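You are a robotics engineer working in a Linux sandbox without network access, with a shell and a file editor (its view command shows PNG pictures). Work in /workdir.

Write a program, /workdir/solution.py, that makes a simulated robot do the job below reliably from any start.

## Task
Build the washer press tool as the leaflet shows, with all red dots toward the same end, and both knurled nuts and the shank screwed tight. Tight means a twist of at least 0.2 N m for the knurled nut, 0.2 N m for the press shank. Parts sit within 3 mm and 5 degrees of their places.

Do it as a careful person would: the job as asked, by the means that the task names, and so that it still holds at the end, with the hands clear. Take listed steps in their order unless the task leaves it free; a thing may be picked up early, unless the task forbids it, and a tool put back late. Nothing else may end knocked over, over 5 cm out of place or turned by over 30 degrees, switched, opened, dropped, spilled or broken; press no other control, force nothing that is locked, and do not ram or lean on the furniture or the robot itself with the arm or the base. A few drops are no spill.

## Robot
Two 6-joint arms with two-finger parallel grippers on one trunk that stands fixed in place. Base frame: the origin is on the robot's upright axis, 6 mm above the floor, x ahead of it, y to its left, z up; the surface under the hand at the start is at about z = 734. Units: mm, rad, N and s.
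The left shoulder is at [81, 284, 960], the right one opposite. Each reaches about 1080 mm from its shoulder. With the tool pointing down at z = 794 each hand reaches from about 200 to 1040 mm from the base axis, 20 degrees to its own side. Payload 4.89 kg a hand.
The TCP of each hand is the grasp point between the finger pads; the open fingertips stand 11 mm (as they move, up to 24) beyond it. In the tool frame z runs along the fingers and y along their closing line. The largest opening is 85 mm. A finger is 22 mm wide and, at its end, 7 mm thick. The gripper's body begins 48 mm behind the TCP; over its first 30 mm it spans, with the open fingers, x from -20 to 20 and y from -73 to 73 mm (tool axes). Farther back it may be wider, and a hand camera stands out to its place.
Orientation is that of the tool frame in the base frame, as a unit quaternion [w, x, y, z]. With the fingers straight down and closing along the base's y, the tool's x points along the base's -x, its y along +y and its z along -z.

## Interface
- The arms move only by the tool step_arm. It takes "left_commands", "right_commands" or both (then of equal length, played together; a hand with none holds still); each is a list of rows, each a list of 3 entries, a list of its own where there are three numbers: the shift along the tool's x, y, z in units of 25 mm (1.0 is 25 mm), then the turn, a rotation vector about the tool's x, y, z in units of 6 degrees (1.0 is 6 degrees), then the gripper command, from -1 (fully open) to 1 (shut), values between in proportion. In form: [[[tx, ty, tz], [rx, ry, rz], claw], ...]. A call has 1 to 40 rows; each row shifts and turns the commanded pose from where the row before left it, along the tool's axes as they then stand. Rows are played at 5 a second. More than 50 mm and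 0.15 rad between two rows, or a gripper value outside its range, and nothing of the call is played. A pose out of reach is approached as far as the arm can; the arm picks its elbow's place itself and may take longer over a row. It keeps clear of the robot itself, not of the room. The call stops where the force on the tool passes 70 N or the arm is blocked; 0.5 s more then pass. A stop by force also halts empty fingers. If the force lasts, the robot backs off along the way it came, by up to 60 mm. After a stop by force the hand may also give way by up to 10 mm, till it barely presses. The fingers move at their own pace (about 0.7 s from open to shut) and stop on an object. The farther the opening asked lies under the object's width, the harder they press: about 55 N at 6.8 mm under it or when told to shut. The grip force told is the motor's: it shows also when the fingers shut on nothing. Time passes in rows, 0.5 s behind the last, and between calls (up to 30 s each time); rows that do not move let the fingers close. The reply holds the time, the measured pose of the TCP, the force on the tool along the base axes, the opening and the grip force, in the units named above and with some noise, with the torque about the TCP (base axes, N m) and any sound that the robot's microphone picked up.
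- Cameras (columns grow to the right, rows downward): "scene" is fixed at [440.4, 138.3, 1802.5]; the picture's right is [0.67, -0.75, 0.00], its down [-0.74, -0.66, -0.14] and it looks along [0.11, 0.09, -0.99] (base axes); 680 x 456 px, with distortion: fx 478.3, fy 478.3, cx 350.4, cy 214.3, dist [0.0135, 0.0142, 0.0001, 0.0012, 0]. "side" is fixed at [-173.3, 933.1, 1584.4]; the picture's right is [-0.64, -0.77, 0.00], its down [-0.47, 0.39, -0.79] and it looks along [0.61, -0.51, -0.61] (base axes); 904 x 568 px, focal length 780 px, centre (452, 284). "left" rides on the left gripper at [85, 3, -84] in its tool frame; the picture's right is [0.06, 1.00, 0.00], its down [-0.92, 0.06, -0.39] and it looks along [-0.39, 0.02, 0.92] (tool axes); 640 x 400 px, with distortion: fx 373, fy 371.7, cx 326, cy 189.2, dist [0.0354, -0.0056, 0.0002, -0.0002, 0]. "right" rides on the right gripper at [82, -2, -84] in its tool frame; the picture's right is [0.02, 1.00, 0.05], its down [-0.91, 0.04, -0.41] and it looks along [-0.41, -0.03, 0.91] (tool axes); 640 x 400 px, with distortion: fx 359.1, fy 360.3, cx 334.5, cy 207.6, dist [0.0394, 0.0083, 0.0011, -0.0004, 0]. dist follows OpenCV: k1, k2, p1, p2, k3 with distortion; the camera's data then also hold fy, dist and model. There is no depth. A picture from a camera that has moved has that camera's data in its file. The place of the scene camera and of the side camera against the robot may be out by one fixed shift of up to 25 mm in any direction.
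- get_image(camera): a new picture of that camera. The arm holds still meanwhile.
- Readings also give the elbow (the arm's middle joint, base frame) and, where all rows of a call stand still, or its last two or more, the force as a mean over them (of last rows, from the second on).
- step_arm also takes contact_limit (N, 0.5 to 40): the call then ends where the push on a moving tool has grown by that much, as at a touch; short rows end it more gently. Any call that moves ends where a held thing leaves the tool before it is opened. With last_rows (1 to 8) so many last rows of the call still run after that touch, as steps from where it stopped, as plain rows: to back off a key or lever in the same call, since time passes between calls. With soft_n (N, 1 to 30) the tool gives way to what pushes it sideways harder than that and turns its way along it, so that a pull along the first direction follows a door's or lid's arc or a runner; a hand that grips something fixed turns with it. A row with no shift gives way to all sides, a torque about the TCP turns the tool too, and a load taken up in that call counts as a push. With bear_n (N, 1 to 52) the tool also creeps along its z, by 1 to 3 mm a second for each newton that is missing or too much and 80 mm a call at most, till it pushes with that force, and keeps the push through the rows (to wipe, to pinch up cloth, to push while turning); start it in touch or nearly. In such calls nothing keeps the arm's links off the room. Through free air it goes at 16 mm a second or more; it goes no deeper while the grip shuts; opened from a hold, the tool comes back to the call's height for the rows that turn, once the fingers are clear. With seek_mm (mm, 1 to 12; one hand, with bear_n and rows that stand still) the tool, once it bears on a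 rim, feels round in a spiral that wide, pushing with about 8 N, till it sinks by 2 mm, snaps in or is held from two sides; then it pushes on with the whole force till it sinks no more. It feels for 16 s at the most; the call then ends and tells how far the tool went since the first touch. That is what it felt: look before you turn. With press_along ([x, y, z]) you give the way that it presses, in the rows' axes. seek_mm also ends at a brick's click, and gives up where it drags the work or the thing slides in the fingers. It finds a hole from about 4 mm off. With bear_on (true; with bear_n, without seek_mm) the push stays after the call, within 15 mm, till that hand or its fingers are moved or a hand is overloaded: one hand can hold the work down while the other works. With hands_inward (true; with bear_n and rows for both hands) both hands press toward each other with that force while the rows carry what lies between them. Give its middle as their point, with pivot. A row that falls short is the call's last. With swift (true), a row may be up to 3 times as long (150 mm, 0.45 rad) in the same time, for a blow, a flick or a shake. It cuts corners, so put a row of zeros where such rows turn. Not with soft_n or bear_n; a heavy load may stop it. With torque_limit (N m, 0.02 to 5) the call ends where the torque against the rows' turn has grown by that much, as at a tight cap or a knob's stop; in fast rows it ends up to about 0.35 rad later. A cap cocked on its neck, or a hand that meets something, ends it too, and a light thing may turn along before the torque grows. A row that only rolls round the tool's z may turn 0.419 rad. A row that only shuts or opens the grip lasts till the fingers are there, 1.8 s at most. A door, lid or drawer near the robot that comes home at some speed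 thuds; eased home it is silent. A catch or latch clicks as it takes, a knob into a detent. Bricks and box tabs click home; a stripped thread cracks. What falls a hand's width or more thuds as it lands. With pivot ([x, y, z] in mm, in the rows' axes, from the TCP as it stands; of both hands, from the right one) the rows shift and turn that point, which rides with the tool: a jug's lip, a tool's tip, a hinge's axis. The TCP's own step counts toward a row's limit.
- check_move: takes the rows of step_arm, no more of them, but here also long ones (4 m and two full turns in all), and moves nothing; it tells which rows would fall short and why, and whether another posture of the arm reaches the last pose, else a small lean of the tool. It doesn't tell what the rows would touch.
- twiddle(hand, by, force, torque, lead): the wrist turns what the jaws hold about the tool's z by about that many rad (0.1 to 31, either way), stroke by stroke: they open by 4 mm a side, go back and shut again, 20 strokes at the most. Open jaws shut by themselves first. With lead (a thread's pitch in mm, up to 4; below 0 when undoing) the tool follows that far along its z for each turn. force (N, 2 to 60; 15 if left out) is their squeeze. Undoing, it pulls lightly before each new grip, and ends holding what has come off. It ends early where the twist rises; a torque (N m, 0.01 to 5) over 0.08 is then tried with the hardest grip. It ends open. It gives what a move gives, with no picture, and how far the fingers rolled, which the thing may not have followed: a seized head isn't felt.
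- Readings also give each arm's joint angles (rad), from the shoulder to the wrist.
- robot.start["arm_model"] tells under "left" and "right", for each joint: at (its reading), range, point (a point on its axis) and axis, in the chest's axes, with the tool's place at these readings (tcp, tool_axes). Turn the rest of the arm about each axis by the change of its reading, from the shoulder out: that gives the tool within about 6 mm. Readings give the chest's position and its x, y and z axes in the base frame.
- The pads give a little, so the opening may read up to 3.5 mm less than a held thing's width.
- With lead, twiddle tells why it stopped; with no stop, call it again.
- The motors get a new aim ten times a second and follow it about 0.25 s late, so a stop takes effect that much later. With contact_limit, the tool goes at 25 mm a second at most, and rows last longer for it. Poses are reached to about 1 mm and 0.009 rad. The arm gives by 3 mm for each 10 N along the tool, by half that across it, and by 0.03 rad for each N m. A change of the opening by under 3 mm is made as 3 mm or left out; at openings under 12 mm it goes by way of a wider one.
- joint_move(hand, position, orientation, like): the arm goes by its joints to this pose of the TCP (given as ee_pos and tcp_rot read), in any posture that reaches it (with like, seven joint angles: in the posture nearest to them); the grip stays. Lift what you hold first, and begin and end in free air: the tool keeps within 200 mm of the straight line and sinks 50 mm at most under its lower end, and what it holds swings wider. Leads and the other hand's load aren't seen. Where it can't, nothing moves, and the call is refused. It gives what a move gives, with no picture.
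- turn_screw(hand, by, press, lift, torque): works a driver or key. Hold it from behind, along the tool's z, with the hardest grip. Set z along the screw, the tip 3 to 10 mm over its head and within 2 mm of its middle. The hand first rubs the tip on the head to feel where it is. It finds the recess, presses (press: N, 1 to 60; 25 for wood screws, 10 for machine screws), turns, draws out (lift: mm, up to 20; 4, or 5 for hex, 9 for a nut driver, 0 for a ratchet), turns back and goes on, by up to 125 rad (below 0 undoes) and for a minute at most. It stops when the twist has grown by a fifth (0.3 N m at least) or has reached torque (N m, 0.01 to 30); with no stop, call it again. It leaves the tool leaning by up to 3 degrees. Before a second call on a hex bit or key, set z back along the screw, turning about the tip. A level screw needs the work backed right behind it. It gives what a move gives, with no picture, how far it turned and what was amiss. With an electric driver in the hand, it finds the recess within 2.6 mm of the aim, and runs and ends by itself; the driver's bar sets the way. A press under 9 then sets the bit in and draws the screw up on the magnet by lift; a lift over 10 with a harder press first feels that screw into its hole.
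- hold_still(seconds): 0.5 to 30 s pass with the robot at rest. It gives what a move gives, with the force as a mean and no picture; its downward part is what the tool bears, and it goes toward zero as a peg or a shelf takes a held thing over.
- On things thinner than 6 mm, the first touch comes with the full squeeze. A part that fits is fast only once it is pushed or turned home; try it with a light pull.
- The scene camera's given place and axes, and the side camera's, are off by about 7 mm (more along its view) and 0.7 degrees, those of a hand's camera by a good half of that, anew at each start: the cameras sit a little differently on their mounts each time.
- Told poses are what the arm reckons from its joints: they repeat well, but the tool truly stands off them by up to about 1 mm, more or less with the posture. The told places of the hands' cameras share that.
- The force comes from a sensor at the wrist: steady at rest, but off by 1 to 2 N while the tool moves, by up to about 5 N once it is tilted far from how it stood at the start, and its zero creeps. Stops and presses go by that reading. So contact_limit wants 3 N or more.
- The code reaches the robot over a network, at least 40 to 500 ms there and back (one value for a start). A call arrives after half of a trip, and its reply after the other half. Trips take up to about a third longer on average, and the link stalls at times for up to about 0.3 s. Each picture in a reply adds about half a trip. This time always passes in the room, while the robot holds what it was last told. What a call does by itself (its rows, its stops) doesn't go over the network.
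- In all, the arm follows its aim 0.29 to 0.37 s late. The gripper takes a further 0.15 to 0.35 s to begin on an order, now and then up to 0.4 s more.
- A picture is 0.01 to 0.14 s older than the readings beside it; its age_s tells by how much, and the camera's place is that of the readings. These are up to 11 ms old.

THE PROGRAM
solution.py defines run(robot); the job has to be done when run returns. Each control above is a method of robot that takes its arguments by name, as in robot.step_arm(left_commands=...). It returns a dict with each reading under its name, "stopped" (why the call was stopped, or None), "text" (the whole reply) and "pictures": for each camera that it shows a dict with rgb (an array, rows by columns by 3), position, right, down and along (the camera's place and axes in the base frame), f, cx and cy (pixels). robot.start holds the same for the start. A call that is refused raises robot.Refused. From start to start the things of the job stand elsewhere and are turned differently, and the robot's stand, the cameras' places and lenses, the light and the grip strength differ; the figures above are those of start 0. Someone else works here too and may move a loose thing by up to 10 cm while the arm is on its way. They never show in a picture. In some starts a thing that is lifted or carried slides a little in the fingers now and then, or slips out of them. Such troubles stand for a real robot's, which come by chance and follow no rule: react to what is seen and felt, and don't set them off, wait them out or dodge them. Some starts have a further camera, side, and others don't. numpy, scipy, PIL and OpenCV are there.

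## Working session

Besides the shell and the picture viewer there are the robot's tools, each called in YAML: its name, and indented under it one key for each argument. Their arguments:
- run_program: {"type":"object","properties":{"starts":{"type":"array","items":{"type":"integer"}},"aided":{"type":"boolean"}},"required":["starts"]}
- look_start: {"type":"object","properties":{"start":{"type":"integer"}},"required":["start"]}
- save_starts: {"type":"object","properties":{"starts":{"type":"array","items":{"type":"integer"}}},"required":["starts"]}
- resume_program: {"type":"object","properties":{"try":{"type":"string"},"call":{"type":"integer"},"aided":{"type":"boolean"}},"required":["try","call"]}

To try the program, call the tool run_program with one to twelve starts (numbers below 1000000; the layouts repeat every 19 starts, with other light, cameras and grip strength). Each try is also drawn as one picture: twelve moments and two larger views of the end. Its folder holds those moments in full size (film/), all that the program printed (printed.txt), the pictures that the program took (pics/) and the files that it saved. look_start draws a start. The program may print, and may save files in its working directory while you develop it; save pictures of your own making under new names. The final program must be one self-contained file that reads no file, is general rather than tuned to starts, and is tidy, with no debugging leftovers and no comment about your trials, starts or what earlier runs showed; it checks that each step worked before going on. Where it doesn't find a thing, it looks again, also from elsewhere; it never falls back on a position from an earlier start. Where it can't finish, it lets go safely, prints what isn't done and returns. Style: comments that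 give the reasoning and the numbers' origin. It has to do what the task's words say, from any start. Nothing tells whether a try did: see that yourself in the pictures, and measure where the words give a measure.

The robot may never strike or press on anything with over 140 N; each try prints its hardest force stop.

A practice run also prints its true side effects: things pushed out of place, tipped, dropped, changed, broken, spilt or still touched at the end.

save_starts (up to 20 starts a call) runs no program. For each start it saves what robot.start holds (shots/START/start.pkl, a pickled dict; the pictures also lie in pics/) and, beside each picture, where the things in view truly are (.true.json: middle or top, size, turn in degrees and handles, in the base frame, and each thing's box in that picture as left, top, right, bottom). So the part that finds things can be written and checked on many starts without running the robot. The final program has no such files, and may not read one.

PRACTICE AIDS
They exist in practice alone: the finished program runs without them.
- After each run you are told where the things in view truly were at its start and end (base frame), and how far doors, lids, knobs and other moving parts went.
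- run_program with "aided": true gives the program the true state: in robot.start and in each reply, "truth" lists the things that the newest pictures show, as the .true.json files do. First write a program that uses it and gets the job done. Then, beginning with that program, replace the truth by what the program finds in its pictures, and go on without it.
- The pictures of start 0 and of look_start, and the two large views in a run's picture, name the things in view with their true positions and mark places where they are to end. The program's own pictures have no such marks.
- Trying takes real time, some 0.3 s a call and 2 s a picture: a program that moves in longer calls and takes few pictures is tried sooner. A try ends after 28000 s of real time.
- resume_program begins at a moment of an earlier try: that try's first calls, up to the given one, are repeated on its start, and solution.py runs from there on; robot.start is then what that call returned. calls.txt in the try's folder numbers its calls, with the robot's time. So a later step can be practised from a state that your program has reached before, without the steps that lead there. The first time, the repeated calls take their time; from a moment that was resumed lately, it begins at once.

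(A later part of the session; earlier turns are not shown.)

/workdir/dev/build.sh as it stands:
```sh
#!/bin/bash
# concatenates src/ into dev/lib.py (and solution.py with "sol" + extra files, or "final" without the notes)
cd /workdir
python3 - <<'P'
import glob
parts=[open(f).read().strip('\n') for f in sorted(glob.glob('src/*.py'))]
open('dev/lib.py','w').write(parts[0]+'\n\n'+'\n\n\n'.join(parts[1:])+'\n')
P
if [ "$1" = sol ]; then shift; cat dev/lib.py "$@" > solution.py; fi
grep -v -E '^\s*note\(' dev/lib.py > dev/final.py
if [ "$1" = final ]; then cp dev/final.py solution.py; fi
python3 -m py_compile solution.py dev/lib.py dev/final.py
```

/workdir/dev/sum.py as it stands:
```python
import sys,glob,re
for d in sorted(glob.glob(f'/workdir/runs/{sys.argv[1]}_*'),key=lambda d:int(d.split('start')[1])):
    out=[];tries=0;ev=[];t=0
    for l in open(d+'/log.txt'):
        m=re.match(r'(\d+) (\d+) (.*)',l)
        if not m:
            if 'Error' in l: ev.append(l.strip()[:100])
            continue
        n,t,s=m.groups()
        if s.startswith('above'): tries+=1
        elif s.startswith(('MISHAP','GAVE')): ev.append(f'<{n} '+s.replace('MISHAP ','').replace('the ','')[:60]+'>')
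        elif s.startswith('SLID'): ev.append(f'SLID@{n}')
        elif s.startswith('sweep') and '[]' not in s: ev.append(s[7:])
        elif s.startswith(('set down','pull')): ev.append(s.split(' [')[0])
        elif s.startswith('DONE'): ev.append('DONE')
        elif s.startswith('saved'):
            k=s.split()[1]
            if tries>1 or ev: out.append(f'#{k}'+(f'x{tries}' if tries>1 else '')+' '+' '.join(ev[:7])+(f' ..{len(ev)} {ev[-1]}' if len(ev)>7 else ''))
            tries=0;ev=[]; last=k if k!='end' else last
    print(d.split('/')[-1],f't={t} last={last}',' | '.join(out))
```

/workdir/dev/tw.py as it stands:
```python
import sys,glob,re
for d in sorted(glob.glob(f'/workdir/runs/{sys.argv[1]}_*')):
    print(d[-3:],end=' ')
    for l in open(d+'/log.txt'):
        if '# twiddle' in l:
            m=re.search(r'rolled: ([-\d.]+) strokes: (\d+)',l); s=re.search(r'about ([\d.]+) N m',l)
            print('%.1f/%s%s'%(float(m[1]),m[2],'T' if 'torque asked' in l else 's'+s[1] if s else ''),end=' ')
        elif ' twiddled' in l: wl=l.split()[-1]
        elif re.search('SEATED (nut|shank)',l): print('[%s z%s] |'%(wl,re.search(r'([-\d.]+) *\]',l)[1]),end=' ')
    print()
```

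run_program:
  starts: [113,114,115,116,117,118,119,120,121,122,123,124]

```text
start 113: the program ran to its end; ended at 1907 s after 720 calls; force stops 0; side effects: none; picture: runs/033_start113/film.png
truly, at the start (base frame, mm): press tool bolster middle [825.0, 23.0, 770.0], turned -68.0 degrees; die plate middle [837.0, 363.0, 764.0], turned -95.0 degrees; stripper plate middle [823.0, 251.0, 762.0], turned 83.0 degrees; punch plate middle [935.0, 326.0, 771.0], turned -80.0 degrees; backing plate middle [753.0, 400.0, 758.0], turned -154.0 degrees; locating dowel middle [697.0, -230.0, 774.0], turned -115.0 degrees; small die ring middle [928.0, -430.0, 745.0], turned -151.0 degrees; strip guide middle [762.0, 240.0, 761.0], turned -88.0 degrees; guide pillar middle [899.0, -230.0, 807.0], turned 11.0 degrees; urethane spring middle [952.0, -52.0, 769.0], turned 70.0 degrees; small punch middle [847.0, -338.0, 783.0], turned 11.0 degrees; locating dowel middle [691.0, -259.0, 774.0], turned -159.0 degrees; large die ring middle [831.0, -196.0, 758.0], turned 122.0 degrees; strip guide middle [714.0, 247.0, 761.0], turned 112.0 degrees; guide pillar middle [903.0, -302.0, 807.0], turned 134.0 degrees; urethane spring middle [865.0, -268.0, 782.0], turned 12.0 degrees
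truly, at the end (base frame, mm): press tool bolster middle [825.0, 23.0, 770.0], turned -68.0 degrees; die plate middle [825.0, 23.0, 768.0], turned -68.0 degrees; stripper plate middle [825.0, 23.0, 789.0], turned -68.0 degrees; punch plate middle [825.0, 22.0, 845.0], turned -66.0 degrees; backing plate middle [825.0, 22.0, 850.0], turned -67.0 degrees; locating dowel middle [857.0, -1.0, 772.0], turned -141.0 degrees; small die ring middle [818.0, 40.0, 768.0], turned -54.0 degrees; strip guide middle [806.0, 15.0, 779.0], turned -68.0 degrees; guide pillar middle [799.0, 83.0, 799.0], turned 32.0 degrees; urethane spring middle [799.0, 83.0, 792.0], turned 51.0 degrees; small punch middle [817.0, 39.0, 818.0], turned -56.0 degrees; locating dowel middle [793.0, 46.0, 772.0], turned -177.0 degrees; large die ring middle [832.0, 6.0, 768.0], turned 127.0 degrees; strip guide middle [844.0, 30.0, 779.0], turned 112.0 degrees; guide pillar middle [851.0, -38.0, 799.0], turned 149.0 degrees; urethane spring middle [850.0, -39.0, 792.0], turned 26.0 degrees
done []

start 114: the program ran to its end; ended at 2172 s after 704 calls; force stops 0; side effects: none; picture: runs/033_start114/film.png
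truly, at the start (base frame, mm): press tool bolster middle [648.0, 178.0, 765.0], turned -94.0 degrees; die plate middle [569.0, 524.0, 762.0], turned -43.0 degrees; stripper plate middle [653.0, 446.0, 760.0], turned 50.0 degrees; punch plate middle [712.0, 583.0, 763.0], turned 131.0 degrees; backing plate middle [442.0, 466.0, 754.0], turned 137.0 degrees; locating dowel middle [592.0, -17.0, 770.0], turned -148.0 degrees; small die ring middle [569.0, -4.0, 753.0], turned 141.0 degrees; strip guide middle [604.0, 401.0, 759.0], turned -43.0 degrees; guide pillar middle [795.0, 27.0, 803.0], turned 144.0 degrees; urethane spring middle [547.0, 209.0, 765.0], turned 67.0 degrees; small punch middle [732.0, -125.0, 778.0], turned 85.0 degrees; locating dowel middle [578.0, -43.0, 770.0], turned 171.0 degrees; large die ring middle [532.0, 75.0, 741.0], turned -24.0 degrees; strip guide middle [571.0, 366.0, 759.0], turned -43.0 degrees; guide pillar middle [804.0, -13.0, 803.0], turned -23.0 degrees; urethane spring middle [746.0, -34.0, 777.0], turned -145.0 degrees
truly, at the end (base frame, mm): press tool bolster middle [648.0, 178.0, 765.0], turned -94.0 degrees; die plate middle [648.0, 178.0, 764.0], turned -94.0 degrees; stripper plate middle [648.0, 178.0, 784.0], turned -94.0 degrees; punch plate middle [648.0, 178.0, 841.0], turned -94.0 degrees; backing plate middle [648.0, 178.0, 845.0], turned -94.0 degrees; locating dowel middle [630.0, 214.0, 768.0], turned -121.0 degrees; small die ring middle [649.0, 196.0, 764.0], turned -159.0 degrees; strip guide middle [627.0, 180.0, 775.0], turned -94.0 degrees; guide pillar middle [653.0, 244.0, 795.0], turned 153.0 degrees; urethane spring middle [642.0, 112.0, 787.0], turned 51.0 degrees; small punch middle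 [649.0, 197.0, 813.0], turned 156.0 degrees; locating dowel middle [666.0, 143.0, 768.0], turned 176.0 degrees; large die ring middle [647.0, 160.0, 764.0], turned -12.0 degrees; strip guide middle [668.0, 177.0, 775.0], turned -94.0 degrees; guide pillar middle [643.0, 112.0, 795.0], turned -4.0 degrees; urethane spring middle [653.0, 244.0, 787.0], turned -150.0 degrees
done []

start 115: the program ran to its end; ended at 2035 s after 794 calls; force stops 0; side effects: none; picture: runs/033_start115/film.png
truly, at the start (base frame, mm): press tool bolster middle [802.0, 0.0, 776.0], turned -72.0 degrees; die plate middle [798.0, 336.0, 771.0], turned -54.0 degrees; stripper plate middle [749.0, 234.0, 769.0], turned -120.0 degrees; punch plate middle [878.0, 259.0, 778.0], turned -105.0 degrees; backing plate middle [728.0, 419.0, 765.0], turned 105.0 degrees; locating dowel middle [682.0, -235.0, 781.0], turned -103.0 degrees; small die ring middle [630.0, -64.0, 752.0], turned -152.0 degrees; strip guide middle [689.0, 274.0, 768.0], turned -120.0 degrees; guide pillar middle [906.0, -247.0, 814.0], turned 33.0 degrees; urethane spring middle [783.0, -217.0, 788.0], turned 148.0 degrees; small punch middle [839.0, -413.0, 789.0], turned 93.0 degrees; locating dowel middle [684.0, -288.0, 781.0], turned -178.0 degrees; large die ring middle [941.0, -235.0, 764.0], turned 173.0 degrees; strip guide middle [645.0, 300.0, 768.0], turned -120.0 degrees; guide pillar middle [891.0, -296.0, 814.0], turned -37.0 degrees; urethane spring middle [819.0, -319.0, 788.0], turned 8.0 degrees
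truly, at the end (base frame, mm): press tool bolster middle [802.0, 0.0, 776.0], turned -72.0 degrees; die plate middle [802.0, -1.0, 774.0], turned -72.0 degrees; stripper plate middle [802.0, -1.0, 795.0], turned -72.0 degrees; punch plate middle [803.0, 0.0, 851.0], turned -72.0 degrees; backing plate middle [803.0, 0.0, 856.0], turned -73.0 degrees; locating dowel middle [772.0, 26.0, 779.0], turned -85.0 degrees; small die ring middle [797.0, 17.0, 774.0], turned -149.0 degrees; strip guide middle [783.0, -7.0, 786.0], turned 108.0 degrees; guide pillar middle [782.0, 63.0, 805.0], turned 63.0 degrees; urethane spring middle [783.0, 63.0, 798.0], turned 134.0 degrees; small punch middle [797.0, 18.0, 824.0], turned -140.0 degrees; locating dowel middle [832.0, -26.0, 779.0], turned -160.0 degrees; large die ring middle [808.0, -18.0, 774.0], turned -171.0 degrees; strip guide middle [822.0, 6.0, 786.0], turned 108.0 degrees; guide pillar middle [822.0, -63.0, 805.0], turned -27.0 degrees; urethane spring middle [822.0, -63.0, 798.0], turned 5.0 degrees
done []

start 116: the program ran to its end; ended at 2280 s after 754 calls; force stops 0; side effects: none; picture: runs/033_start116/film.png
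truly, at the start (base frame, mm): press tool bolster middle [737.0, -49.0, 773.0], turned -77.0 degrees; die plate middle [699.0, 278.0, 768.0], turned -94.0 degrees; stripper plate middle [692.0, 168.0, 766.0], turned -94.0 degrees; punch plate middle [867.0, 245.0, 770.0], turned 118.0 degrees; backing plate middle [562.0, 13.0, 749.0], turned -21.0 degrees; locating dowel middle [585.0, -246.0, 777.0], turned -110.0 degrees; small die ring middle [539.0, -378.0, 748.0], turned -177.0 degrees; strip guide middle [620.0, 177.0, 765.0], turned -94.0 degrees; guide pillar middle [819.0, -285.0, 810.0], turned -46.0 degrees; urethane spring middle [619.0, -432.0, 784.0], turned -166.0 degrees; small punch middle [729.0, -446.0, 785.0], turned 20.0 degrees; locating dowel middle [592.0, -285.0, 777.0], turned -80.0 degrees; large die ring middle [781.0, -439.0, 761.0], turned -40.0 degrees; strip guide middle [569.0, 180.0, 765.0], turned -94.0 degrees; guide pillar middle [794.0, -363.0, 810.0], turned 83.0 degrees; urethane spring middle [722.0, -335.0, 784.0], turned -30.0 degrees
truly, at the end (base frame, mm): press tool bolster middle [736.0, -49.0, 773.0], turned -77.0 degrees; die plate middle [736.0, -49.0, 771.0], turned -77.0 degrees; stripper plate middle [736.0, -49.0, 792.0], turned -77.0 degrees; punch plate middle [736.0, -49.0, 848.0], turned -76.0 degrees; backing plate middle [735.0, -49.0, 852.0], turned -77.0 degrees; locating dowel middle [708.0, -20.0, 775.0], turned -97.0 degrees; small die ring middle [732.0, -31.0, 771.0], turned -153.0 degrees; strip guide middle [716.0, -53.0, 782.0], turned -77.0 degrees; guide pillar middle [751.0, -113.0, 802.0], turned -33.0 degrees; urethane spring middle [721.0, 16.0, 795.0], turned -152.0 degrees;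 small punch middle [732.0, -31.0, 821.0], turned 130.0 degrees; locating dowel middle [764.0, -77.0, 775.0], turned -68.0 degrees; large die ring middle [740.0, -67.0, 771.0], turned -47.0 degrees; strip guide middle [756.0, -44.0, 782.0], turned -77.0 degrees; guide pillar middle [721.0, 15.0, 802.0], turned 112.0 degrees; urethane spring middle [750.0, -114.0, 795.0], turned -37.0 degrees
done []

start 117: the program ran to its end; ended at 2220 s after 750 calls; force stops 0; side effects: none; picture: runs/033_start117/film.png
truly, at the start (base frame, mm): press tool bolster middle [691.0, 71.0, 761.0], turned -87.0 degrees; die plate middle [593.0, 350.0, 758.0], turned -84.0 degrees; stripper plate middle [604.0, 239.0, 756.0], turned -84.0 degrees; punch plate middle [720.0, 310.0, 764.0], turned 116.0 degrees; backing plate middle [541.0, 448.0, 739.0], turned 7.0 degrees; locating dowel middle [587.0, -205.0, 765.0], turned 171.0 degrees; small die ring middle [856.0, -128.0, 738.0], turned 123.0 degrees; strip guide middle [535.0, 237.0, 755.0], turned -84.0 degrees; guide pillar middle [755.0, -185.0, 796.0], turned -145.0 degrees; urethane spring middle [818.0, -75.0, 761.0], turned -78.0 degrees; small punch middle [759.0, -314.0, 773.0], turned -125.0 degrees; locating dowel middle [575.0, -261.0, 765.0], turned 145.0 degrees; large die ring middle [881.0, -275.0, 738.0], turned -12.0 degrees; strip guide middle [485.0, 233.0, 755.0], turned -84.0 degrees; guide pillar middle [805.0, -228.0, 796.0], turned 162.0 degrees; urethane spring middle [730.0, -236.0, 772.0], turned 169.0 degrees
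truly, at the end (base frame, mm): press tool bolster middle [691.0, 71.0, 761.0], turned -87.0 degrees; die plate middle [691.0, 71.0, 760.0], turned -87.0 degrees; stripper plate middle [691.0, 71.0, 779.0], turned -87.0 degrees; punch plate middle [691.0, 71.0, 832.0], turned -86.0 degrees; backing plate middle [691.0, 71.0, 836.0], turned -86.0 degrees; locating dowel middle [712.0, 40.0, 763.0], turned -167.0 degrees; small die ring middle [690.0, 88.0, 760.0], turned 129.0 degrees; strip guide middle [672.0, 70.0, 770.0], turned -87.0 degrees; guide pillar middle [695.0, 9.0, 789.0], turned -132.0 degrees; urethane spring middle [687.0, 133.0, 782.0], turned -115.0 degrees; small punch middle [690.0, 89.0, 806.0], turned -26.0 degrees; locating dowel middle [670.0, 102.0, 763.0], turned 178.0 degrees; large die ring middle [692.0, 54.0, 760.0], turned -12.0 degrees; strip guide middle [711.0, 72.0, 770.0], turned -87.0 degrees; guide pillar middle [687.0, 133.0, 789.0], turned -164.0 degrees; urethane spring middle [695.0, 9.0, 782.0], turned 153.0 degrees
done []

start 118: the program ran to its end; ended at 2209 s after 758 calls; force stops 0; side effects: none; picture: runs/033_start118/film.png
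truly, at the start (base frame, mm): press tool bolster middle [740.0, 65.0, 762.0], turned -57.0 degrees; die plate middle [711.0, 315.0, 757.0], turned -109.0 degrees; stripper plate middle [701.0, 422.0, 755.0], turned 169.0 degrees; punch plate middle [595.0, 535.0, 753.0], turned 177.0 degrees; backing plate middle [567.0, 130.0, 739.0], turned 93.0 degrees; locating dowel middle [645.0, -128.0, 767.0], turned 127.0 degrees; small die ring middle [918.0, -83.0, 738.0], turned 88.0 degrees; strip guide middle [625.0, 316.0, 754.0], turned -86.0 degrees; guide pillar middle [823.0, -110.0, 800.0], turned 60.0 degrees; urethane spring middle [938.0, -214.0, 761.0], turned -34.0 degrees; small punch middle [795.0, -257.0, 775.0], turned 78.0 degrees; locating dowel middle [622.0, -199.0, 767.0], turned 91.0 degrees; large die ring middle [592.0, -35.0, 738.0], turned -169.0 degrees; strip guide middle [574.0, 312.0, 754.0], turned -86.0 degrees; guide pillar middle [860.0, -167.0, 800.0], turned -87.0 degrees; urethane spring middle [790.0, -197.0, 774.0], turned -62.0 degrees
truly, at the end (base frame, mm): press tool bolster middle [739.0, 64.0, 762.0], turned -58.0 degrees; die plate middle [739.0, 64.0, 760.0], turned -58.0 degrees; stripper plate middle [739.0, 64.0, 781.0], turned -57.0 degrees; punch plate middle [740.0, 64.0, 837.0], turned -58.0 degrees; backing plate middle [740.0, 64.0, 842.0], turned -58.0 degrees; locating dowel middle [704.0, 82.0, 765.0], turned 140.0 degrees; small die ring middle [729.0, 80.0, 760.0], turned 128.0 degrees; strip guide middle [722.0, 53.0, 772.0], turned -58.0 degrees; guide pillar middle [704.0, 120.0, 791.0], turned 77.0 degrees; urethane spring middle [704.0, 120.0, 784.0], turned -21.0 degrees; small punch middle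 [730.0, 80.0, 810.0], turned 20.0 degrees; locating dowel middle [775.0, 46.0, 765.0], turned 113.0 degrees; large die ring middle [749.0, 49.0, 760.0], turned -161.0 degrees; strip guide middle [757.0, 75.0, 772.0], turned -58.0 degrees; guide pillar middle [775.0, 8.0, 791.0], turned -76.0 degrees; urethane spring middle [776.0, 9.0, 784.0], turned -62.0 degrees
done []

start 119: the program ran to its end; ended at 2112 s after 755 calls; force stops 0; side effects: none; picture: runs/033_start119/film.png
truly, at the start (base frame, mm): press tool bolster middle [755.0, -32.0, 773.0], turned -83.0 degrees; die plate middle [767.0, 340.0, 769.0], turned -34.0 degrees; stripper plate middle [770.0, 228.0, 767.0], turned -94.0 degrees; punch plate middle [897.0, 330.0, 775.0], turned 56.0 degrees; backing plate middle [589.0, 378.0, 751.0], turned -92.0 degrees; locating dowel middle [566.0, -197.0, 777.0], turned -147.0 degrees; small die ring middle [572.0, -438.0, 750.0], turned -177.0 degrees; strip guide middle [700.0, 238.0, 766.0], turned -94.0 degrees; guide pillar middle [777.0, -194.0, 808.0], turned -164.0 degrees; urethane spring middle [641.0, -398.0, 772.0], turned -53.0 degrees; small punch middle [683.0, -357.0, 785.0], turned 61.0 degrees; locating dowel middle [572.0, -228.0, 777.0], turned 164.0 degrees; large die ring middle [605.0, -294.0, 761.0], turned 82.0 degrees; strip guide middle [650.0, 241.0, 766.0], turned -94.0 degrees; guide pillar middle [779.0, -276.0, 808.0], turned 29.0 degrees; urethane spring middle [693.0, -280.0, 784.0], turned -102.0 degrees
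truly, at the end (base frame, mm): press tool bolster middle [757.0, -32.0, 773.0], turned -84.0 degrees; die plate middle [757.0, -32.0, 771.0], turned -84.0 degrees; stripper plate middle [757.0, -32.0, 790.0], turned -85.0 degrees; punch plate middle [757.0, -33.0, 843.0], turned -84.0 degrees; backing plate middle [758.0, -33.0, 847.0], turned -84.0 degrees; locating dowel middle [780.0, -62.0, 775.0], turned -132.0 degrees; strip guide middle [776.0, -30.0, 782.0], turned -85.0 degrees; guide pillar middle [751.0, 29.0, 800.0], turned -152.0 degrees; urethane spring middle [751.0, 29.0, 793.0], turned -57.0 degrees; small punch middle [755.0, -15.0, 817.0], turned 164.0 degrees; locating dowel middle [735.0, -2.0, 775.0], turned 179.0 degrees; large die ring middle [759.0, -49.0, 771.0], turned 84.0 degrees; strip guide middle [738.0, -34.0, 782.0], turned -84.0 degrees; guide pillar middle [764.0, -94.0, 800.0], turned 51.0 degrees; urethane spring middle [763.0, -94.0, 793.0], turned -115.0 degrees; large punch middle [759.0, -50.0, 817.0], turned -84.0 degrees
done []

start 120: the program ran to its end; ended at 1911 s after 751 calls; force stops 0; side effects: none; picture: runs/033_start120/film.png
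truly, at the start (base frame, mm): press tool bolster middle [694.0, -106.0, 771.0], turned -77.0 degrees; die plate middle [738.0, 210.0, 766.0], turned -12.0 degrees; stripper plate middle [738.0, 97.0, 764.0], turned -94.0 degrees; punch plate middle [872.0, 75.0, 770.0], turned 87.0 degrees; backing plate middle [634.0, 222.0, 759.0], turned -117.0 degrees; locating dowel middle [540.0, -273.0, 775.0], turned 40.0 degrees; small die ring middle [634.0, -321.0, 759.0], turned -26.0 degrees; strip guide middle [668.0, 108.0, 763.0], turned -119.0 degrees; guide pillar middle [725.0, -354.0, 808.0], turned -12.0 degrees; urethane spring middle [778.0, -447.0, 770.0], turned 75.0 degrees; small punch middle [609.0, -500.0, 784.0], turned 136.0 degrees; locating dowel middle [498.0, -332.0, 775.0], turned 179.0 degrees; large die ring middle [534.0, -243.0, 746.0], turned 151.0 degrees; strip guide middle [619.0, 111.0, 763.0], turned -94.0 degrees; guide pillar middle [710.0, -416.0, 808.0], turned 147.0 degrees; urethane spring middle [634.0, -385.0, 783.0], turned 141.0 degrees
truly, at the end (base frame, mm): press tool bolster middle [693.0, -106.0, 771.0], turned -78.0 degrees; die plate middle [693.0, -106.0, 769.0], turned -78.0 degrees; stripper plate middle [693.0, -106.0, 790.0], turned -79.0 degrees; punch plate middle [693.0, -106.0, 846.0], turned -78.0 degrees; backing plate middle [693.0, -107.0, 851.0], turned -78.0 degrees; locating dowel middle [720.0, -135.0, 773.0], turned 52.0 degrees; small die ring middle [689.0, -88.0, 769.0], turned -63.0 degrees; strip guide middle [714.0, -102.0, 780.0], turned -78.0 degrees; guide pillar middle [680.0, -42.0, 800.0], turned 16.0 degrees; urethane spring middle [680.0, -42.0, 793.0], turned 87.0 degrees;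 small punch middle [689.0, -88.0, 819.0], turned -100.0 degrees; locating dowel middle [666.0, -77.0, 773.0], turned -161.0 degrees; large die ring middle [697.0, -124.0, 769.0], turned 89.0 degrees; strip guide middle [673.0, -111.0, 780.0], turned -78.0 degrees; guide pillar middle [707.0, -171.0, 800.0], turned 169.0 degrees; urethane spring middle [707.0, -171.0, 793.0], turned 157.0 degrees
done []

start 121: the program ran to its end; ended at 2028 s after 732 calls; force stops 0; side effects: none; picture: runs/033_start121/film.png
truly, at the start (base frame, mm): press tool bolster middle [774.0, 107.0, 776.0], turned -90.0 degrees; die plate middle [761.0, 290.0, 772.0], turned 167.0 degrees; stripper plate middle [761.0, 395.0, 770.0], turned 106.0 degrees; punch plate middle [872.0, 320.0, 779.0], turned 76.0 degrees; backing plate middle [571.0, 373.0, 753.0], turned -86.0 degrees; locating dowel middle [640.0, -158.0, 780.0], turned -154.0 degrees; small die ring middle [797.0, -353.0, 752.0], turned -166.0 degrees; strip guide middle [690.0, 304.0, 769.0], turned -97.0 degrees; guide pillar middle [860.0, -160.0, 813.0], turned -75.0 degrees; urethane spring middle [873.0, 129.0, 775.0], turned 160.0 degrees; small punch middle [782.0, -278.0, 789.0], turned 29.0 degrees; locating dowel middle [660.0, -205.0, 780.0], turned 69.0 degrees; large die ring middle [659.0, -364.0, 752.0], turned 31.0 degrees; strip guide middle [640.0, 319.0, 769.0], turned 106.0 degrees; guide pillar middle [866.0, -195.0, 813.0], turned -172.0 degrees; urethane spring middle [773.0, -196.0, 788.0], turned 98.0 degrees
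truly, at the end (base frame, mm): press tool bolster middle [774.0, 108.0, 776.0], turned -91.0 degrees; die plate middle [774.0, 108.0, 774.0], turned -91.0 degrees; stripper plate middle [774.0, 108.0, 795.0], turned -90.0 degrees; punch plate middle [774.0, 107.0, 851.0], turned -89.0 degrees; backing plate middle [774.0, 108.0, 856.0], turned -90.0 degrees; locating dowel middle [754.0, 142.0, 778.0], turned -125.0 degrees; small die ring middle [774.0, 126.0, 774.0], turned -166.0 degrees; strip guide middle [795.0, 108.0, 786.0], turned 90.0 degrees; guide pillar middle [774.0, 41.0, 805.0], turned -113.0 degrees; urethane spring middle [774.0, 41.0, 798.0], turned 150.0 degrees; small punch middle [774.0, 126.0, 824.0], turned 113.0 degrees; locating dowel middle [794.0, 73.0, 778.0], turned 89.0 degrees; large die ring middle [774.0, 89.0, 774.0], turned 92.0 degrees; strip guide middle [753.0, 108.0, 786.0], turned -91.0 degrees; guide pillar middle [774.0, 174.0, 805.0], turned -156.0 degrees; urethane spring middle [774.0, 174.0, 798.0], turned 124.0 degrees
done []

start 122: the program ran to its end; ended at 1992 s after 751 calls; force stops 0; side effects: none; picture: runs/033_start122/film.png
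truly, at the start (base frame, mm): press tool bolster middle [885.0, 30.0, 778.0], turned -85.0 degrees; die plate middle [852.0, 413.0, 774.0], turned -85.0 degrees; stripper plate middle [877.0, 290.0, 772.0], turned -100.0 degrees; punch plate middle [971.0, 434.0, 781.0], turned 171.0 degrees; backing plate middle [700.0, 149.0, 754.0], turned -149.0 degrees; locating dowel middle [720.0, -184.0, 782.0], turned 44.0 degrees; small die ring middle [935.0, -380.0, 753.0], turned -4.0 degrees; strip guide middle [790.0, 294.0, 771.0], turned -85.0 degrees; guide pillar middle [918.0, -170.0, 815.0], turned 47.0 degrees; urethane spring middle [742.0, -73.0, 777.0], turned 152.0 degrees; small punch middle [860.0, -296.0, 790.0], turned -95.0 degrees; locating dowel middle [728.0, -236.0, 782.0], turned 37.0 degrees; large die ring middle [698.0, -236.0, 766.0], turned 95.0 degrees; strip guide middle [738.0, 290.0, 771.0], turned -85.0 degrees; guide pillar middle [913.0, -206.0, 815.0], turned -123.0 degrees; urethane spring middle [841.0, -227.0, 789.0], turned 93.0 degrees
truly, at the end (base frame, mm): press tool bolster middle [853.0, 42.0, 778.0], turned -97.0 degrees; die plate middle [853.0, 42.0, 776.0], turned -96.0 degrees; stripper plate middle [853.0, 43.0, 797.0], turned -96.0 degrees; punch plate middle [853.0, 43.0, 853.0], turned -96.0 degrees; backing plate middle [853.0, 43.0, 858.0], turned -93.0 degrees; locating dowel middle [870.0, 6.0, 780.0], turned 46.0 degrees; small die ring middle [855.0, 61.0, 776.0], turned 6.0 degrees; strip guide middle [833.0, 45.0, 787.0], turned -97.0 degrees; guide pillar middle [860.0, 109.0, 807.0], turned 65.0 degrees; urethane spring middle [846.0, -23.0, 800.0], turned -153.0 degrees; locating dowel middle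 [837.0, 79.0, 780.0], turned 61.0 degrees; large die ring middle [851.0, 24.0, 776.0], turned 79.0 degrees; strip guide middle [874.0, 40.0, 787.0], turned -97.0 degrees; guide pillar middle [846.0, -23.0, 807.0], turned -164.0 degrees; urethane spring middle [860.0, 109.0, 800.0], turned 37.0 degrees; large punch middle [851.0, 25.0, 826.0], turned 62.0 degrees
done []

start 123: the program ran to its end; ended at 2211 s after 861 calls; force stops 0; side effects: none; picture: runs/033_start123/film.png
truly, at the start (base frame, mm): press tool bolster middle [733.0, -195.0, 776.0], turned -142.0 degrees; die plate middle [735.0, 70.0, 775.0], turned -61.0 degrees; stripper plate middle [755.0, 185.0, 773.0], turned 107.0 degrees; punch plate middle [891.0, 139.0, 777.0], turned 84.0 degrees; backing plate middle [575.0, -37.0, 755.0], turned 32.0 degrees; locating dowel middle [524.0, -404.0, 780.0], turned 111.0 degrees; small die ring middle [605.0, -181.0, 754.0], turned -118.0 degrees; strip guide middle [665.0, 84.0, 772.0], turned -104.0 degrees; guide pillar middle [696.0, -432.0, 810.0], turned 131.0 degrees; urethane spring middle [538.0, -610.0, 776.0], turned 107.0 degrees; small punch middle [647.0, -521.0, 788.0], turned -96.0 degrees; locating dowel middle [490.0, -438.0, 780.0], turned 176.0 degrees; large die ring middle [494.0, -664.0, 754.0], turned 94.0 degrees; strip guide middle [617.0, 96.0, 772.0], turned -104.0 degrees; guide pillar middle [685.0, -467.0, 810.0], turned -47.0 degrees; urethane spring middle [639.0, -442.0, 787.0], turned -90.0 degrees
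truly, at the end (base frame, mm): press tool bolster middle [733.0, -195.0, 776.0], turned -142.0 degrees; die plate middle [733.0, -195.0, 775.0], turned -143.0 degrees; stripper plate middle [733.0, -195.0, 793.0], turned -142.0 degrees; punch plate middle [732.0, -194.0, 845.0], turned -142.0 degrees; backing plate middle [732.0, -194.0, 849.0], turned -142.0 degrees; locating dowel middle [720.0, -228.0, 778.0], turned 126.0 degrees; small die ring middle [746.0, -185.0, 775.0], turned 173.0 degrees; strip guide middle [722.0, -180.0, 785.0], turned -143.0 degrees; guide pillar middle [685.0, -231.0, 803.0], turned 105.0 degrees; urethane spring middle [685.0, -231.0, 796.0], turned -176.0 degrees; small punch middle [746.0, -184.0, 820.0], turned -31.0 degrees; locating dowel middle [746.0, -161.0, 778.0], turned -157.0 degrees; large die ring middle [719.0, -205.0, 775.0], turned 83.0 degrees; strip guide middle [744.0, -210.0, 785.0], turned -143.0 degrees; guide pillar middle [780.0, -158.0, 803.0], turned -24.0 degrees; urethane spring middle [781.0, -158.0, 796.0], turned -32.0 degrees
done []

start 124: the program ran to its end; ended at 1768 s after 727 calls; force stops 0; side effects: none; picture: runs/033_start124/film.png
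truly, at the start (base frame, mm): press tool bolster middle [731.0, -60.0, 774.0], turned -120.0 degrees; die plate middle [717.0, 224.0, 770.0], turned -84.0 degrees; stripper plate middle [727.0, 118.0, 769.0], turned -84.0 degrees; punch plate middle [531.0, -51.0, 765.0], turned 65.0 degrees; backing plate middle [576.0, 336.0, 752.0], turned -108.0 degrees; locating dowel middle [511.0, -327.0, 778.0], turned 63.0 degrees; small die ring middle [479.0, -532.0, 752.0], turned 117.0 degrees; strip guide middle [657.0, 115.0, 768.0], turned -84.0 degrees; guide pillar middle [709.0, -311.0, 808.0], turned 131.0 degrees; urethane spring middle [645.0, -545.0, 773.0], turned -8.0 degrees; small punch middle [640.0, -479.0, 786.0], turned 111.0 degrees; locating dowel middle [501.0, -389.0, 778.0], turned 10.0 degrees; large die ring middle [780.0, -228.0, 752.0], turned -83.0 degrees; strip guide middle [612.0, 104.0, 768.0], turned 84.0 degrees; guide pillar middle [720.0, -388.0, 808.0], turned -14.0 degrees; urethane spring middle [666.0, -376.0, 785.0], turned -9.0 degrees
truly, at the end (base frame, mm): press tool bolster middle [734.0, -61.0, 774.0], turned -119.0 degrees; die plate middle [734.0, -61.0, 772.0], turned -119.0 degrees; stripper plate middle [733.0, -61.0, 791.0], turned -119.0 degrees; punch plate middle [733.0, -61.0, 843.0], turned -119.0 degrees; backing plate middle [733.0, -61.0, 847.0], turned -119.0 degrees; locating dowel middle [732.0, -25.0, 776.0], turned 93.0 degrees; small die ring middle [742.0, -46.0, 772.0], turned 120.0 degrees; strip guide middle [717.0, -52.0, 783.0], turned -119.0 degrees; guide pillar middle [763.0, -8.0, 801.0], turned 150.0 degrees; urethane spring middle [762.0, -8.0, 794.0], turned 75.0 degrees; small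 punch middle [741.0, -46.0, 818.0], turned -179.0 degrees; locating dowel middle [735.0, -97.0, 776.0], turned 40.0 degrees; large die ring middle [726.0, -76.0, 772.0], turned -110.0 degrees; strip guide middle [750.0, -70.0, 783.0], turned 61.0 degrees; guide pillar middle [704.0, -114.0, 801.0], turned 9.0 degrees; urethane spring middle [704.0, -114.0, 794.0], turned 65.0 degrees
done []
```

```bash
cd /workdir && dev/build.sh final; python3 dev/sum.py 033 | cut -c1-330; python3 dev/tw.py 033 | cut -c1-240
```

```text
033_start113 t=1907 last=18 #18 set down shank | #end DONE
033_start114 t=2172 last=18 #9 set down nut | #18 set down shank | #end DONE
033_start115 t=2035 last=18 #3 set down pillar | #9 set down nut <432 nut has moved> <437 nut is no longer where it was> | #11 SLID@542 | #18 set down shank set down shank | #end DONE
033_start116 t=2280 last=18 #9 set down nut | #11 <495 right hand did not arrive: stopped in row 17 (right hand): h> | #13 SLID@574 | #18 set down shank | #end DONE
033_start117 t=2220 last=18 #9 set down nut <420 nut is no longer where it was> | #18 set down shank | #end DONE
033_start118 t=2209 last=18 #9 set down nut | #17x3  | #18 set down shank | #end DONE
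033_start119 t=2112 last=18 #9 set down nut | #18 SLID@693 set down shank <703 shank is no longer where it was> | #end DONE
033_start120 t=1910 last=18 #1x2  | #9 set down nut | #17 SLID@662 | #18 set down shank set down shank | #end DONE
033_start121 t=2028 last=18 #5 <255 left hand did not arrive: stopped in row 11 (left hand): hel> | #13 SLID@523 | #18 set down shank set down shank | #end DONE
033_start122 t=1992 last=18 #0 pull | #9 set down nut | #18 set down shank | #end DONE
033_start123 t=2211 last=18 #14x8 SLID@545 SLID@547 SLID@549 SLID@574 SLID@587 SLID@589 SLID@604 ..19 <664 punch plate is no longer where it was> | #18 set down shank set down shank | #end DONE
033_start124 t=1768 last=18 #9 set down nut | #18 set down shank | #end DONE
113 16.2/6 15.7/6 1.4/3T 0.0/2T [0.75 z0.03] | 16.1/6 15.7/6 1.4/3T 0.0/2T [1.43 z0.64] | 16.2/6 7.1/5T 0.0/2T [-0.31 z-0.37] | 
114 16.2/6 14.2/7T 0.0/2T [0.13 z0.43] | 16.2/6 14.2/7T 0.0/2T [1.15 z0.05] | 16.1/6 11.6/6T 0.0/2T [-0.41 z-0.59] | 
115 16.2/6 15.7/6 2.2/3T 0.0/2T [0.8 z0.83] | 16.1/6 15.7/6 3.5/4T 0.0/2T [1.5 z0.71] | 16.1/6 5.3/4T 0.0/2T [-0.95 z-0.63] | 
116 16.1/6 14.3/7 12.5/9 0.5/2T 10.1/6 4.0/5 0.0/2T [-3.2 z0.38] | 16.2/6 13.9/7 1.0/4T 7.1/8 4.9/6T 6.8/8 0.5/2T [-2.98 z0.03] | 16.1/6 5.3/4T 0.1/2T [-1.12 z-0.9] | 
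117 16.1/6 15.7/6 6.6/5T 0.0/2T [1.56 z0.5] | 16.1/6 15.7/6 6.6/5T 0.0/2T [0.7 z0.05] | 16.2/6 2.2/3T 0.0/2T [-1.94 z-1.76] | 
118 16.1/6 15.7/6 5.4/4T 0.0/2T [0.42 z0.38] | 16.1/6 15.7/6 5.3/4T 0.0/2T [0.86 z0.9] | 16.2/6 4.5/4T 0.0/2T [1.67 z-0.06] | 
119 16.1/6 15.7/6 15.7/6 5.1/4 4.0/2 0.0/2T [-3.2 z1.2] | 16.1/6 15.7/6 8.6/7 9.6/4 4.0/3 0.0/2T [-3.2 z0.62] | 16.1/6 5.4/4T 0.3/2T [-0.78 z-0.11] | 
120 16.2/6 15.7/6 4.0/4T 0.0/2T [1.2 z0.13] | 16.1/6 15.7/6 4.4/4T 0.0/2T [0.26 z0.23] | 16.1/6 5.3/4T 0.0/2T [-0.45 z-0.59] | 
121 16.2/6 15.7/6 13.6/7 4.0/3 0.1/2T [-3.2 z0.77] | 16.2/6 15.5/6 11.7/6 5.0/5 4.0/2 1.0/2T [-3.28 z0.12] | 16.2/6 5.5/4T 0.1/2T [-0.76 z-1.23] | 
122 16.2/6 15.7/6 3.2/4T 0.0/2T [0.91 z0.63] | 16.1/6 15.7/6 3.5/4T 0.0/2T [1.62 z0.3] | 16.1/6 9.8/6T 0.0/2T [-0.68 z-0.46] | 
123 16.2/6 15.7/6 8.8/7s0.30 6.4/3 4.0/3 0.2/2T [-3.2 z0.09] | 16.2/6 15.7/6 11.7/7 4.0/3 0.2/2T [-3.2 z0.07] | 16.1/6 7.7/5T 0.7/2T [-1.02 z-0.52] | 
124 16.2/6 11.6/6T 0.0/2T [-0.09 z0.78] | 16.1/6 11.6/6T 0.0/2T [0.47 z0.28] | 16.1/6 6.7/5T 0.0/2T [-1.07 z-0.27] | 
```

View /workdir/runs/033_start122/film.png

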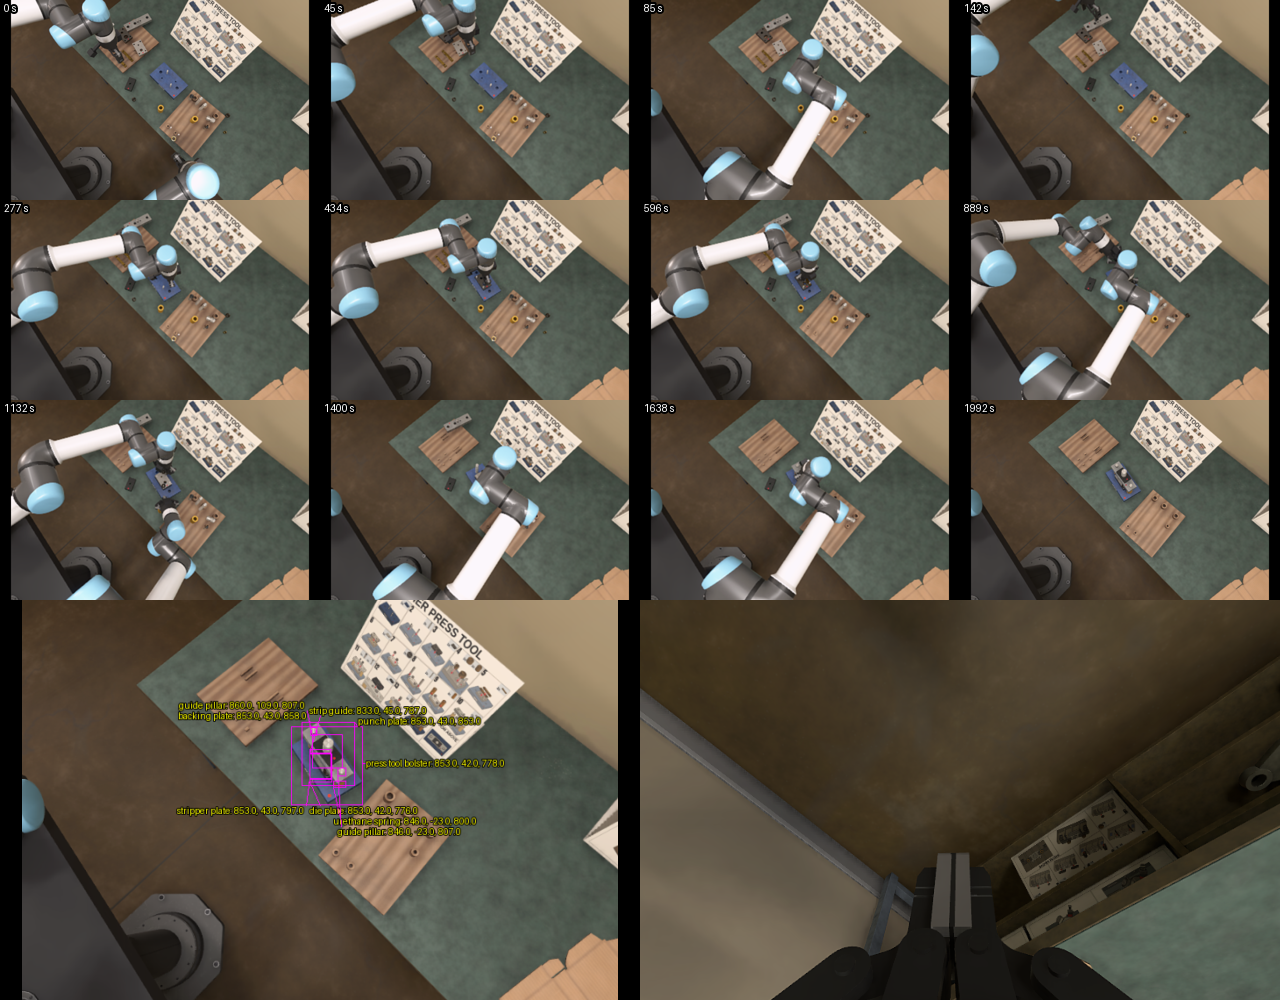

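```bash
cd /workdir && sed -n '/saved 16/,$p' runs/033_start122/log.txt | cut -c1-200 | grep -v "  #"; echo; grep -h "SEATED backing" runs/03[03]_*/log.txt runs/023*/log.txt | cut -d' ' -f6-
```

```text
658 1649 saved 16 cpu 100.7 wall min 84.57
663 1664 measure backing plate [-0.37 -0.1   0.57] [0.71]
663 1664 take backing plate left cost 0.98 at [700.23 149.2  754.57] tilt 0.0 lean 0.0
668 1671 last look [ 0.03 -0.05 -0.54] 0.67
670 1676 gripped -0.09 [-1.4 -0.9  2.2]
671 1676 load [-0.13  0.5  23.87] [0.33 0.83 0.  ] 0.56
674 1682 load now [ 0.   -0.28 -0.4 ] 0.5 0.52
674 1682 bolster [-0.38  0.67  0.46] -0.03 0.73
675 1684 above [-0.17  0.05 28.11] entry 24.71 [ 0.1 -0.5 -2.9]
676 1686 touch [-0.29  0.23 26.11]
677 1688 pushed [-0.26  0.27 26.11] [0.   0.22] [ 0.2 -0.6 14.5]
678 1695 wiggled [0.26 0.36 0.21] [0.15 0.05] [ 0.9 -2.1 10.8]
682 1700 end [-0.1   0.02  0.11] [-0.3  0.9  5.4]
689 1713 bolster [-0.06 -0.39  0.15] 0.03 0.74
689 1713 measure backing plate [ 0.34  0.66 -0.51] [0.68 0.68 0.68 0.41 0.33 0.18 0.22 0.27 0.18]
689 1713 SEATED backing plate [ 0.34  0.66 -0.51] [0.01 0.01 0.03] 0.68
689 1713 saved 17 cpu 102.01 wall min 88.15
694 1729 measure shank [-0.22 -0.04  0.48] [0.63 0.47 0.33 0.37 0.33 0.31 0.18 0.25 0.46]
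694 1729 take shank right cost 10.46 at [ 917.07 -279.58  771.8 ] tilt 90.93 lean 30.0
699 1737 last look [ 0.64 -1.49 -0.37] 0.56
701 1741 gripped -0.54 [ 1.1 -3.3  0.5]
702 1741 load [-29.5    0.08  35.53] [ 0.11 -0.23  0.05] 0.52
705 1752 load now [ 0.17 -0.09  0.09] 0.71 0.57
708 1758 set down shank [688.77 -25.29 769.2 ] [-0.26 -0.16  0.25]
716 1779 measure shank [-0.38  0.35 -0.52] [0.55 0.44]
716 1779 take shank left cost 0.71 at [688.39 -24.94 768.69] tilt 0.0 lean 0.0
719 1783 last look [ 0.34 -0.1  -0.04] 0.46
721 1787 gripped -0.24 [-0.5 -0.9  0.2]
722 1787 load [-0.29  0.01 41.17] [-0.24 -0.14  0.  ] 0.38
725 1794 load now [-0.   -0.18  0.61] -0.07 0.38
725 1794 bolster [-0.06 -0.06  0.2 ] -0.02 0.67
728 1798 above [ 0.48 -0.31 12.6 ] entry 8.24 [-0.4 -1.  -0.2]
731 1806 caught True [-0.2 -0.1 -9.4]
737 1823 brace [81.26 51.74 29.85] [-6.8 -0.7 22.7] [-0.3 -1.4 -0.2]
738 1890 twiddled [ 0.08 -0.12  2.99] [-0.48  0.3 ] 38.7 5.49
740 1952 twiddled [0.3  0.42 1.  ] [-0.28  0.88] 38.7 1.66
742 1967 twiddled [-0.55  0.01  0.41] [-0.98  0.7 ] 38.7 -0.68
742 1967 unbrace [-4.1 -0.1 22.2]
750 1987 bolster [0.13 0.13 0.24] 0.32 0.72
750 1987 measure shank [-0.51  0.62 -0.46] [0.51 0.51 0.51 0.48]
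750 1987 SEATED shank [-0.51  0.62 -0.46] [0.01 0.01 0.11] 0.51
750 1987 saved 18 cpu 107.81 wall min 119.0
750 1987 DONE []
751 1992 saved end cpu 107.85 wall min 119.06

[ 0.52 -0.04  0.08] [-0.   0.  -0.2] 0.75
[ 0.48 -0.12 -0.41] [0.01 0.   0.3 ] 0.59
[ 0.06 -0.26 -0.25] [ 0.   -0.    0.18] 0.75
[ 0.43  0.09 -0.54] [ 0.    0.   -0.12] 0.77
[ 0.24  0.11 -0.12] [0.   0.   0.18] 0.61
[-0.24 -0.88 -0.74] [-0.   -0.    0.09] 0.77
[ 0.64  0.35 -0.36] [-0.01  0.    0.02] 0.74
[ 0.17  0.24 -0.26] [ 0.   -0.01 -0.06] 0.72
[ 0.27  0.18 -0.22] [ 0.01  0.   -0.4 ] 0.78
[-0.02  0.21 -0.32] [-0.    0.   -0.02] 0.74
[ 0.27  0.05 -0.47] [0.   0.   0.24] 0.77
[ 0.64  0.07 -0.48] [ 0.    0.   -0.17] 0.77
[ 0.28 -0.63 -0.64] [ 0.01 -0.   -0.05] 0.68
[ 0.21 -0.23 -0.19] [ 0.01 -0.   -0.  ] 0.69
[-0.3   0.14 -0.45] [ 0.01 -0.01  0.05] 0.7
[ 0.17  0.34 -0.96] [ 0.01 -0.   -0.21] 0.78
[-0.18 -0.24 -0.23] [ 0.01 -0.    0.29] 0.69
[ 0.56 -0.48 -0.36] [0.  0.  0.1] 0.66
[-0.16 -0.27 -0.26] [ 0.    0.   -0.05] 0.67
[-0.52  0.88 -0.44] [ 0.02 -0.   -0.28] 0.71
[ 0.34  0.66 -0.51] [0.01 0.01 0.03] 0.68
[-0.37  0.19 -0.26] [ 0.01 -0.01 -0.06] 0.7
[-0.21  0.54 -0.44] [ 0.    0.   -0.06] 0.68
[ 0.11 -0.65 -0.3 ] [0.01 0.   0.01] 0.67
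[ 0.03 -0.19 -0.34] [0.   0.   0.18] 0.73
[-0.02 -0.14 -0.41] [ 0.   -0.    0.19] 0.72
[ 0.4   1.05 -0.13] [0.01 0.   0.1 ] 0.75
[ 0.22 -0.15 -0.42] [ 0.01 -0.   -0.18] 0.76
[-0.14 -0.34 -0.13] [ 0. -0.  0.] 0.69
[-0.3  0.1 -0.1] [-0.01  0.01 -0.53] 0.76
[ 0.01 -0.56 -0.29] [-0.    0.01 -0.31] 0.73
[-0.06 -0.46  0.04] [0.01 0.   0.12] 0.76
[ 0.42 -0.27 -0.39] [0.   0.   0.11] 0.77
[ 0.52 -0.01 -0.35] [-0.01 -0.   -0.4 ] 0.78
```

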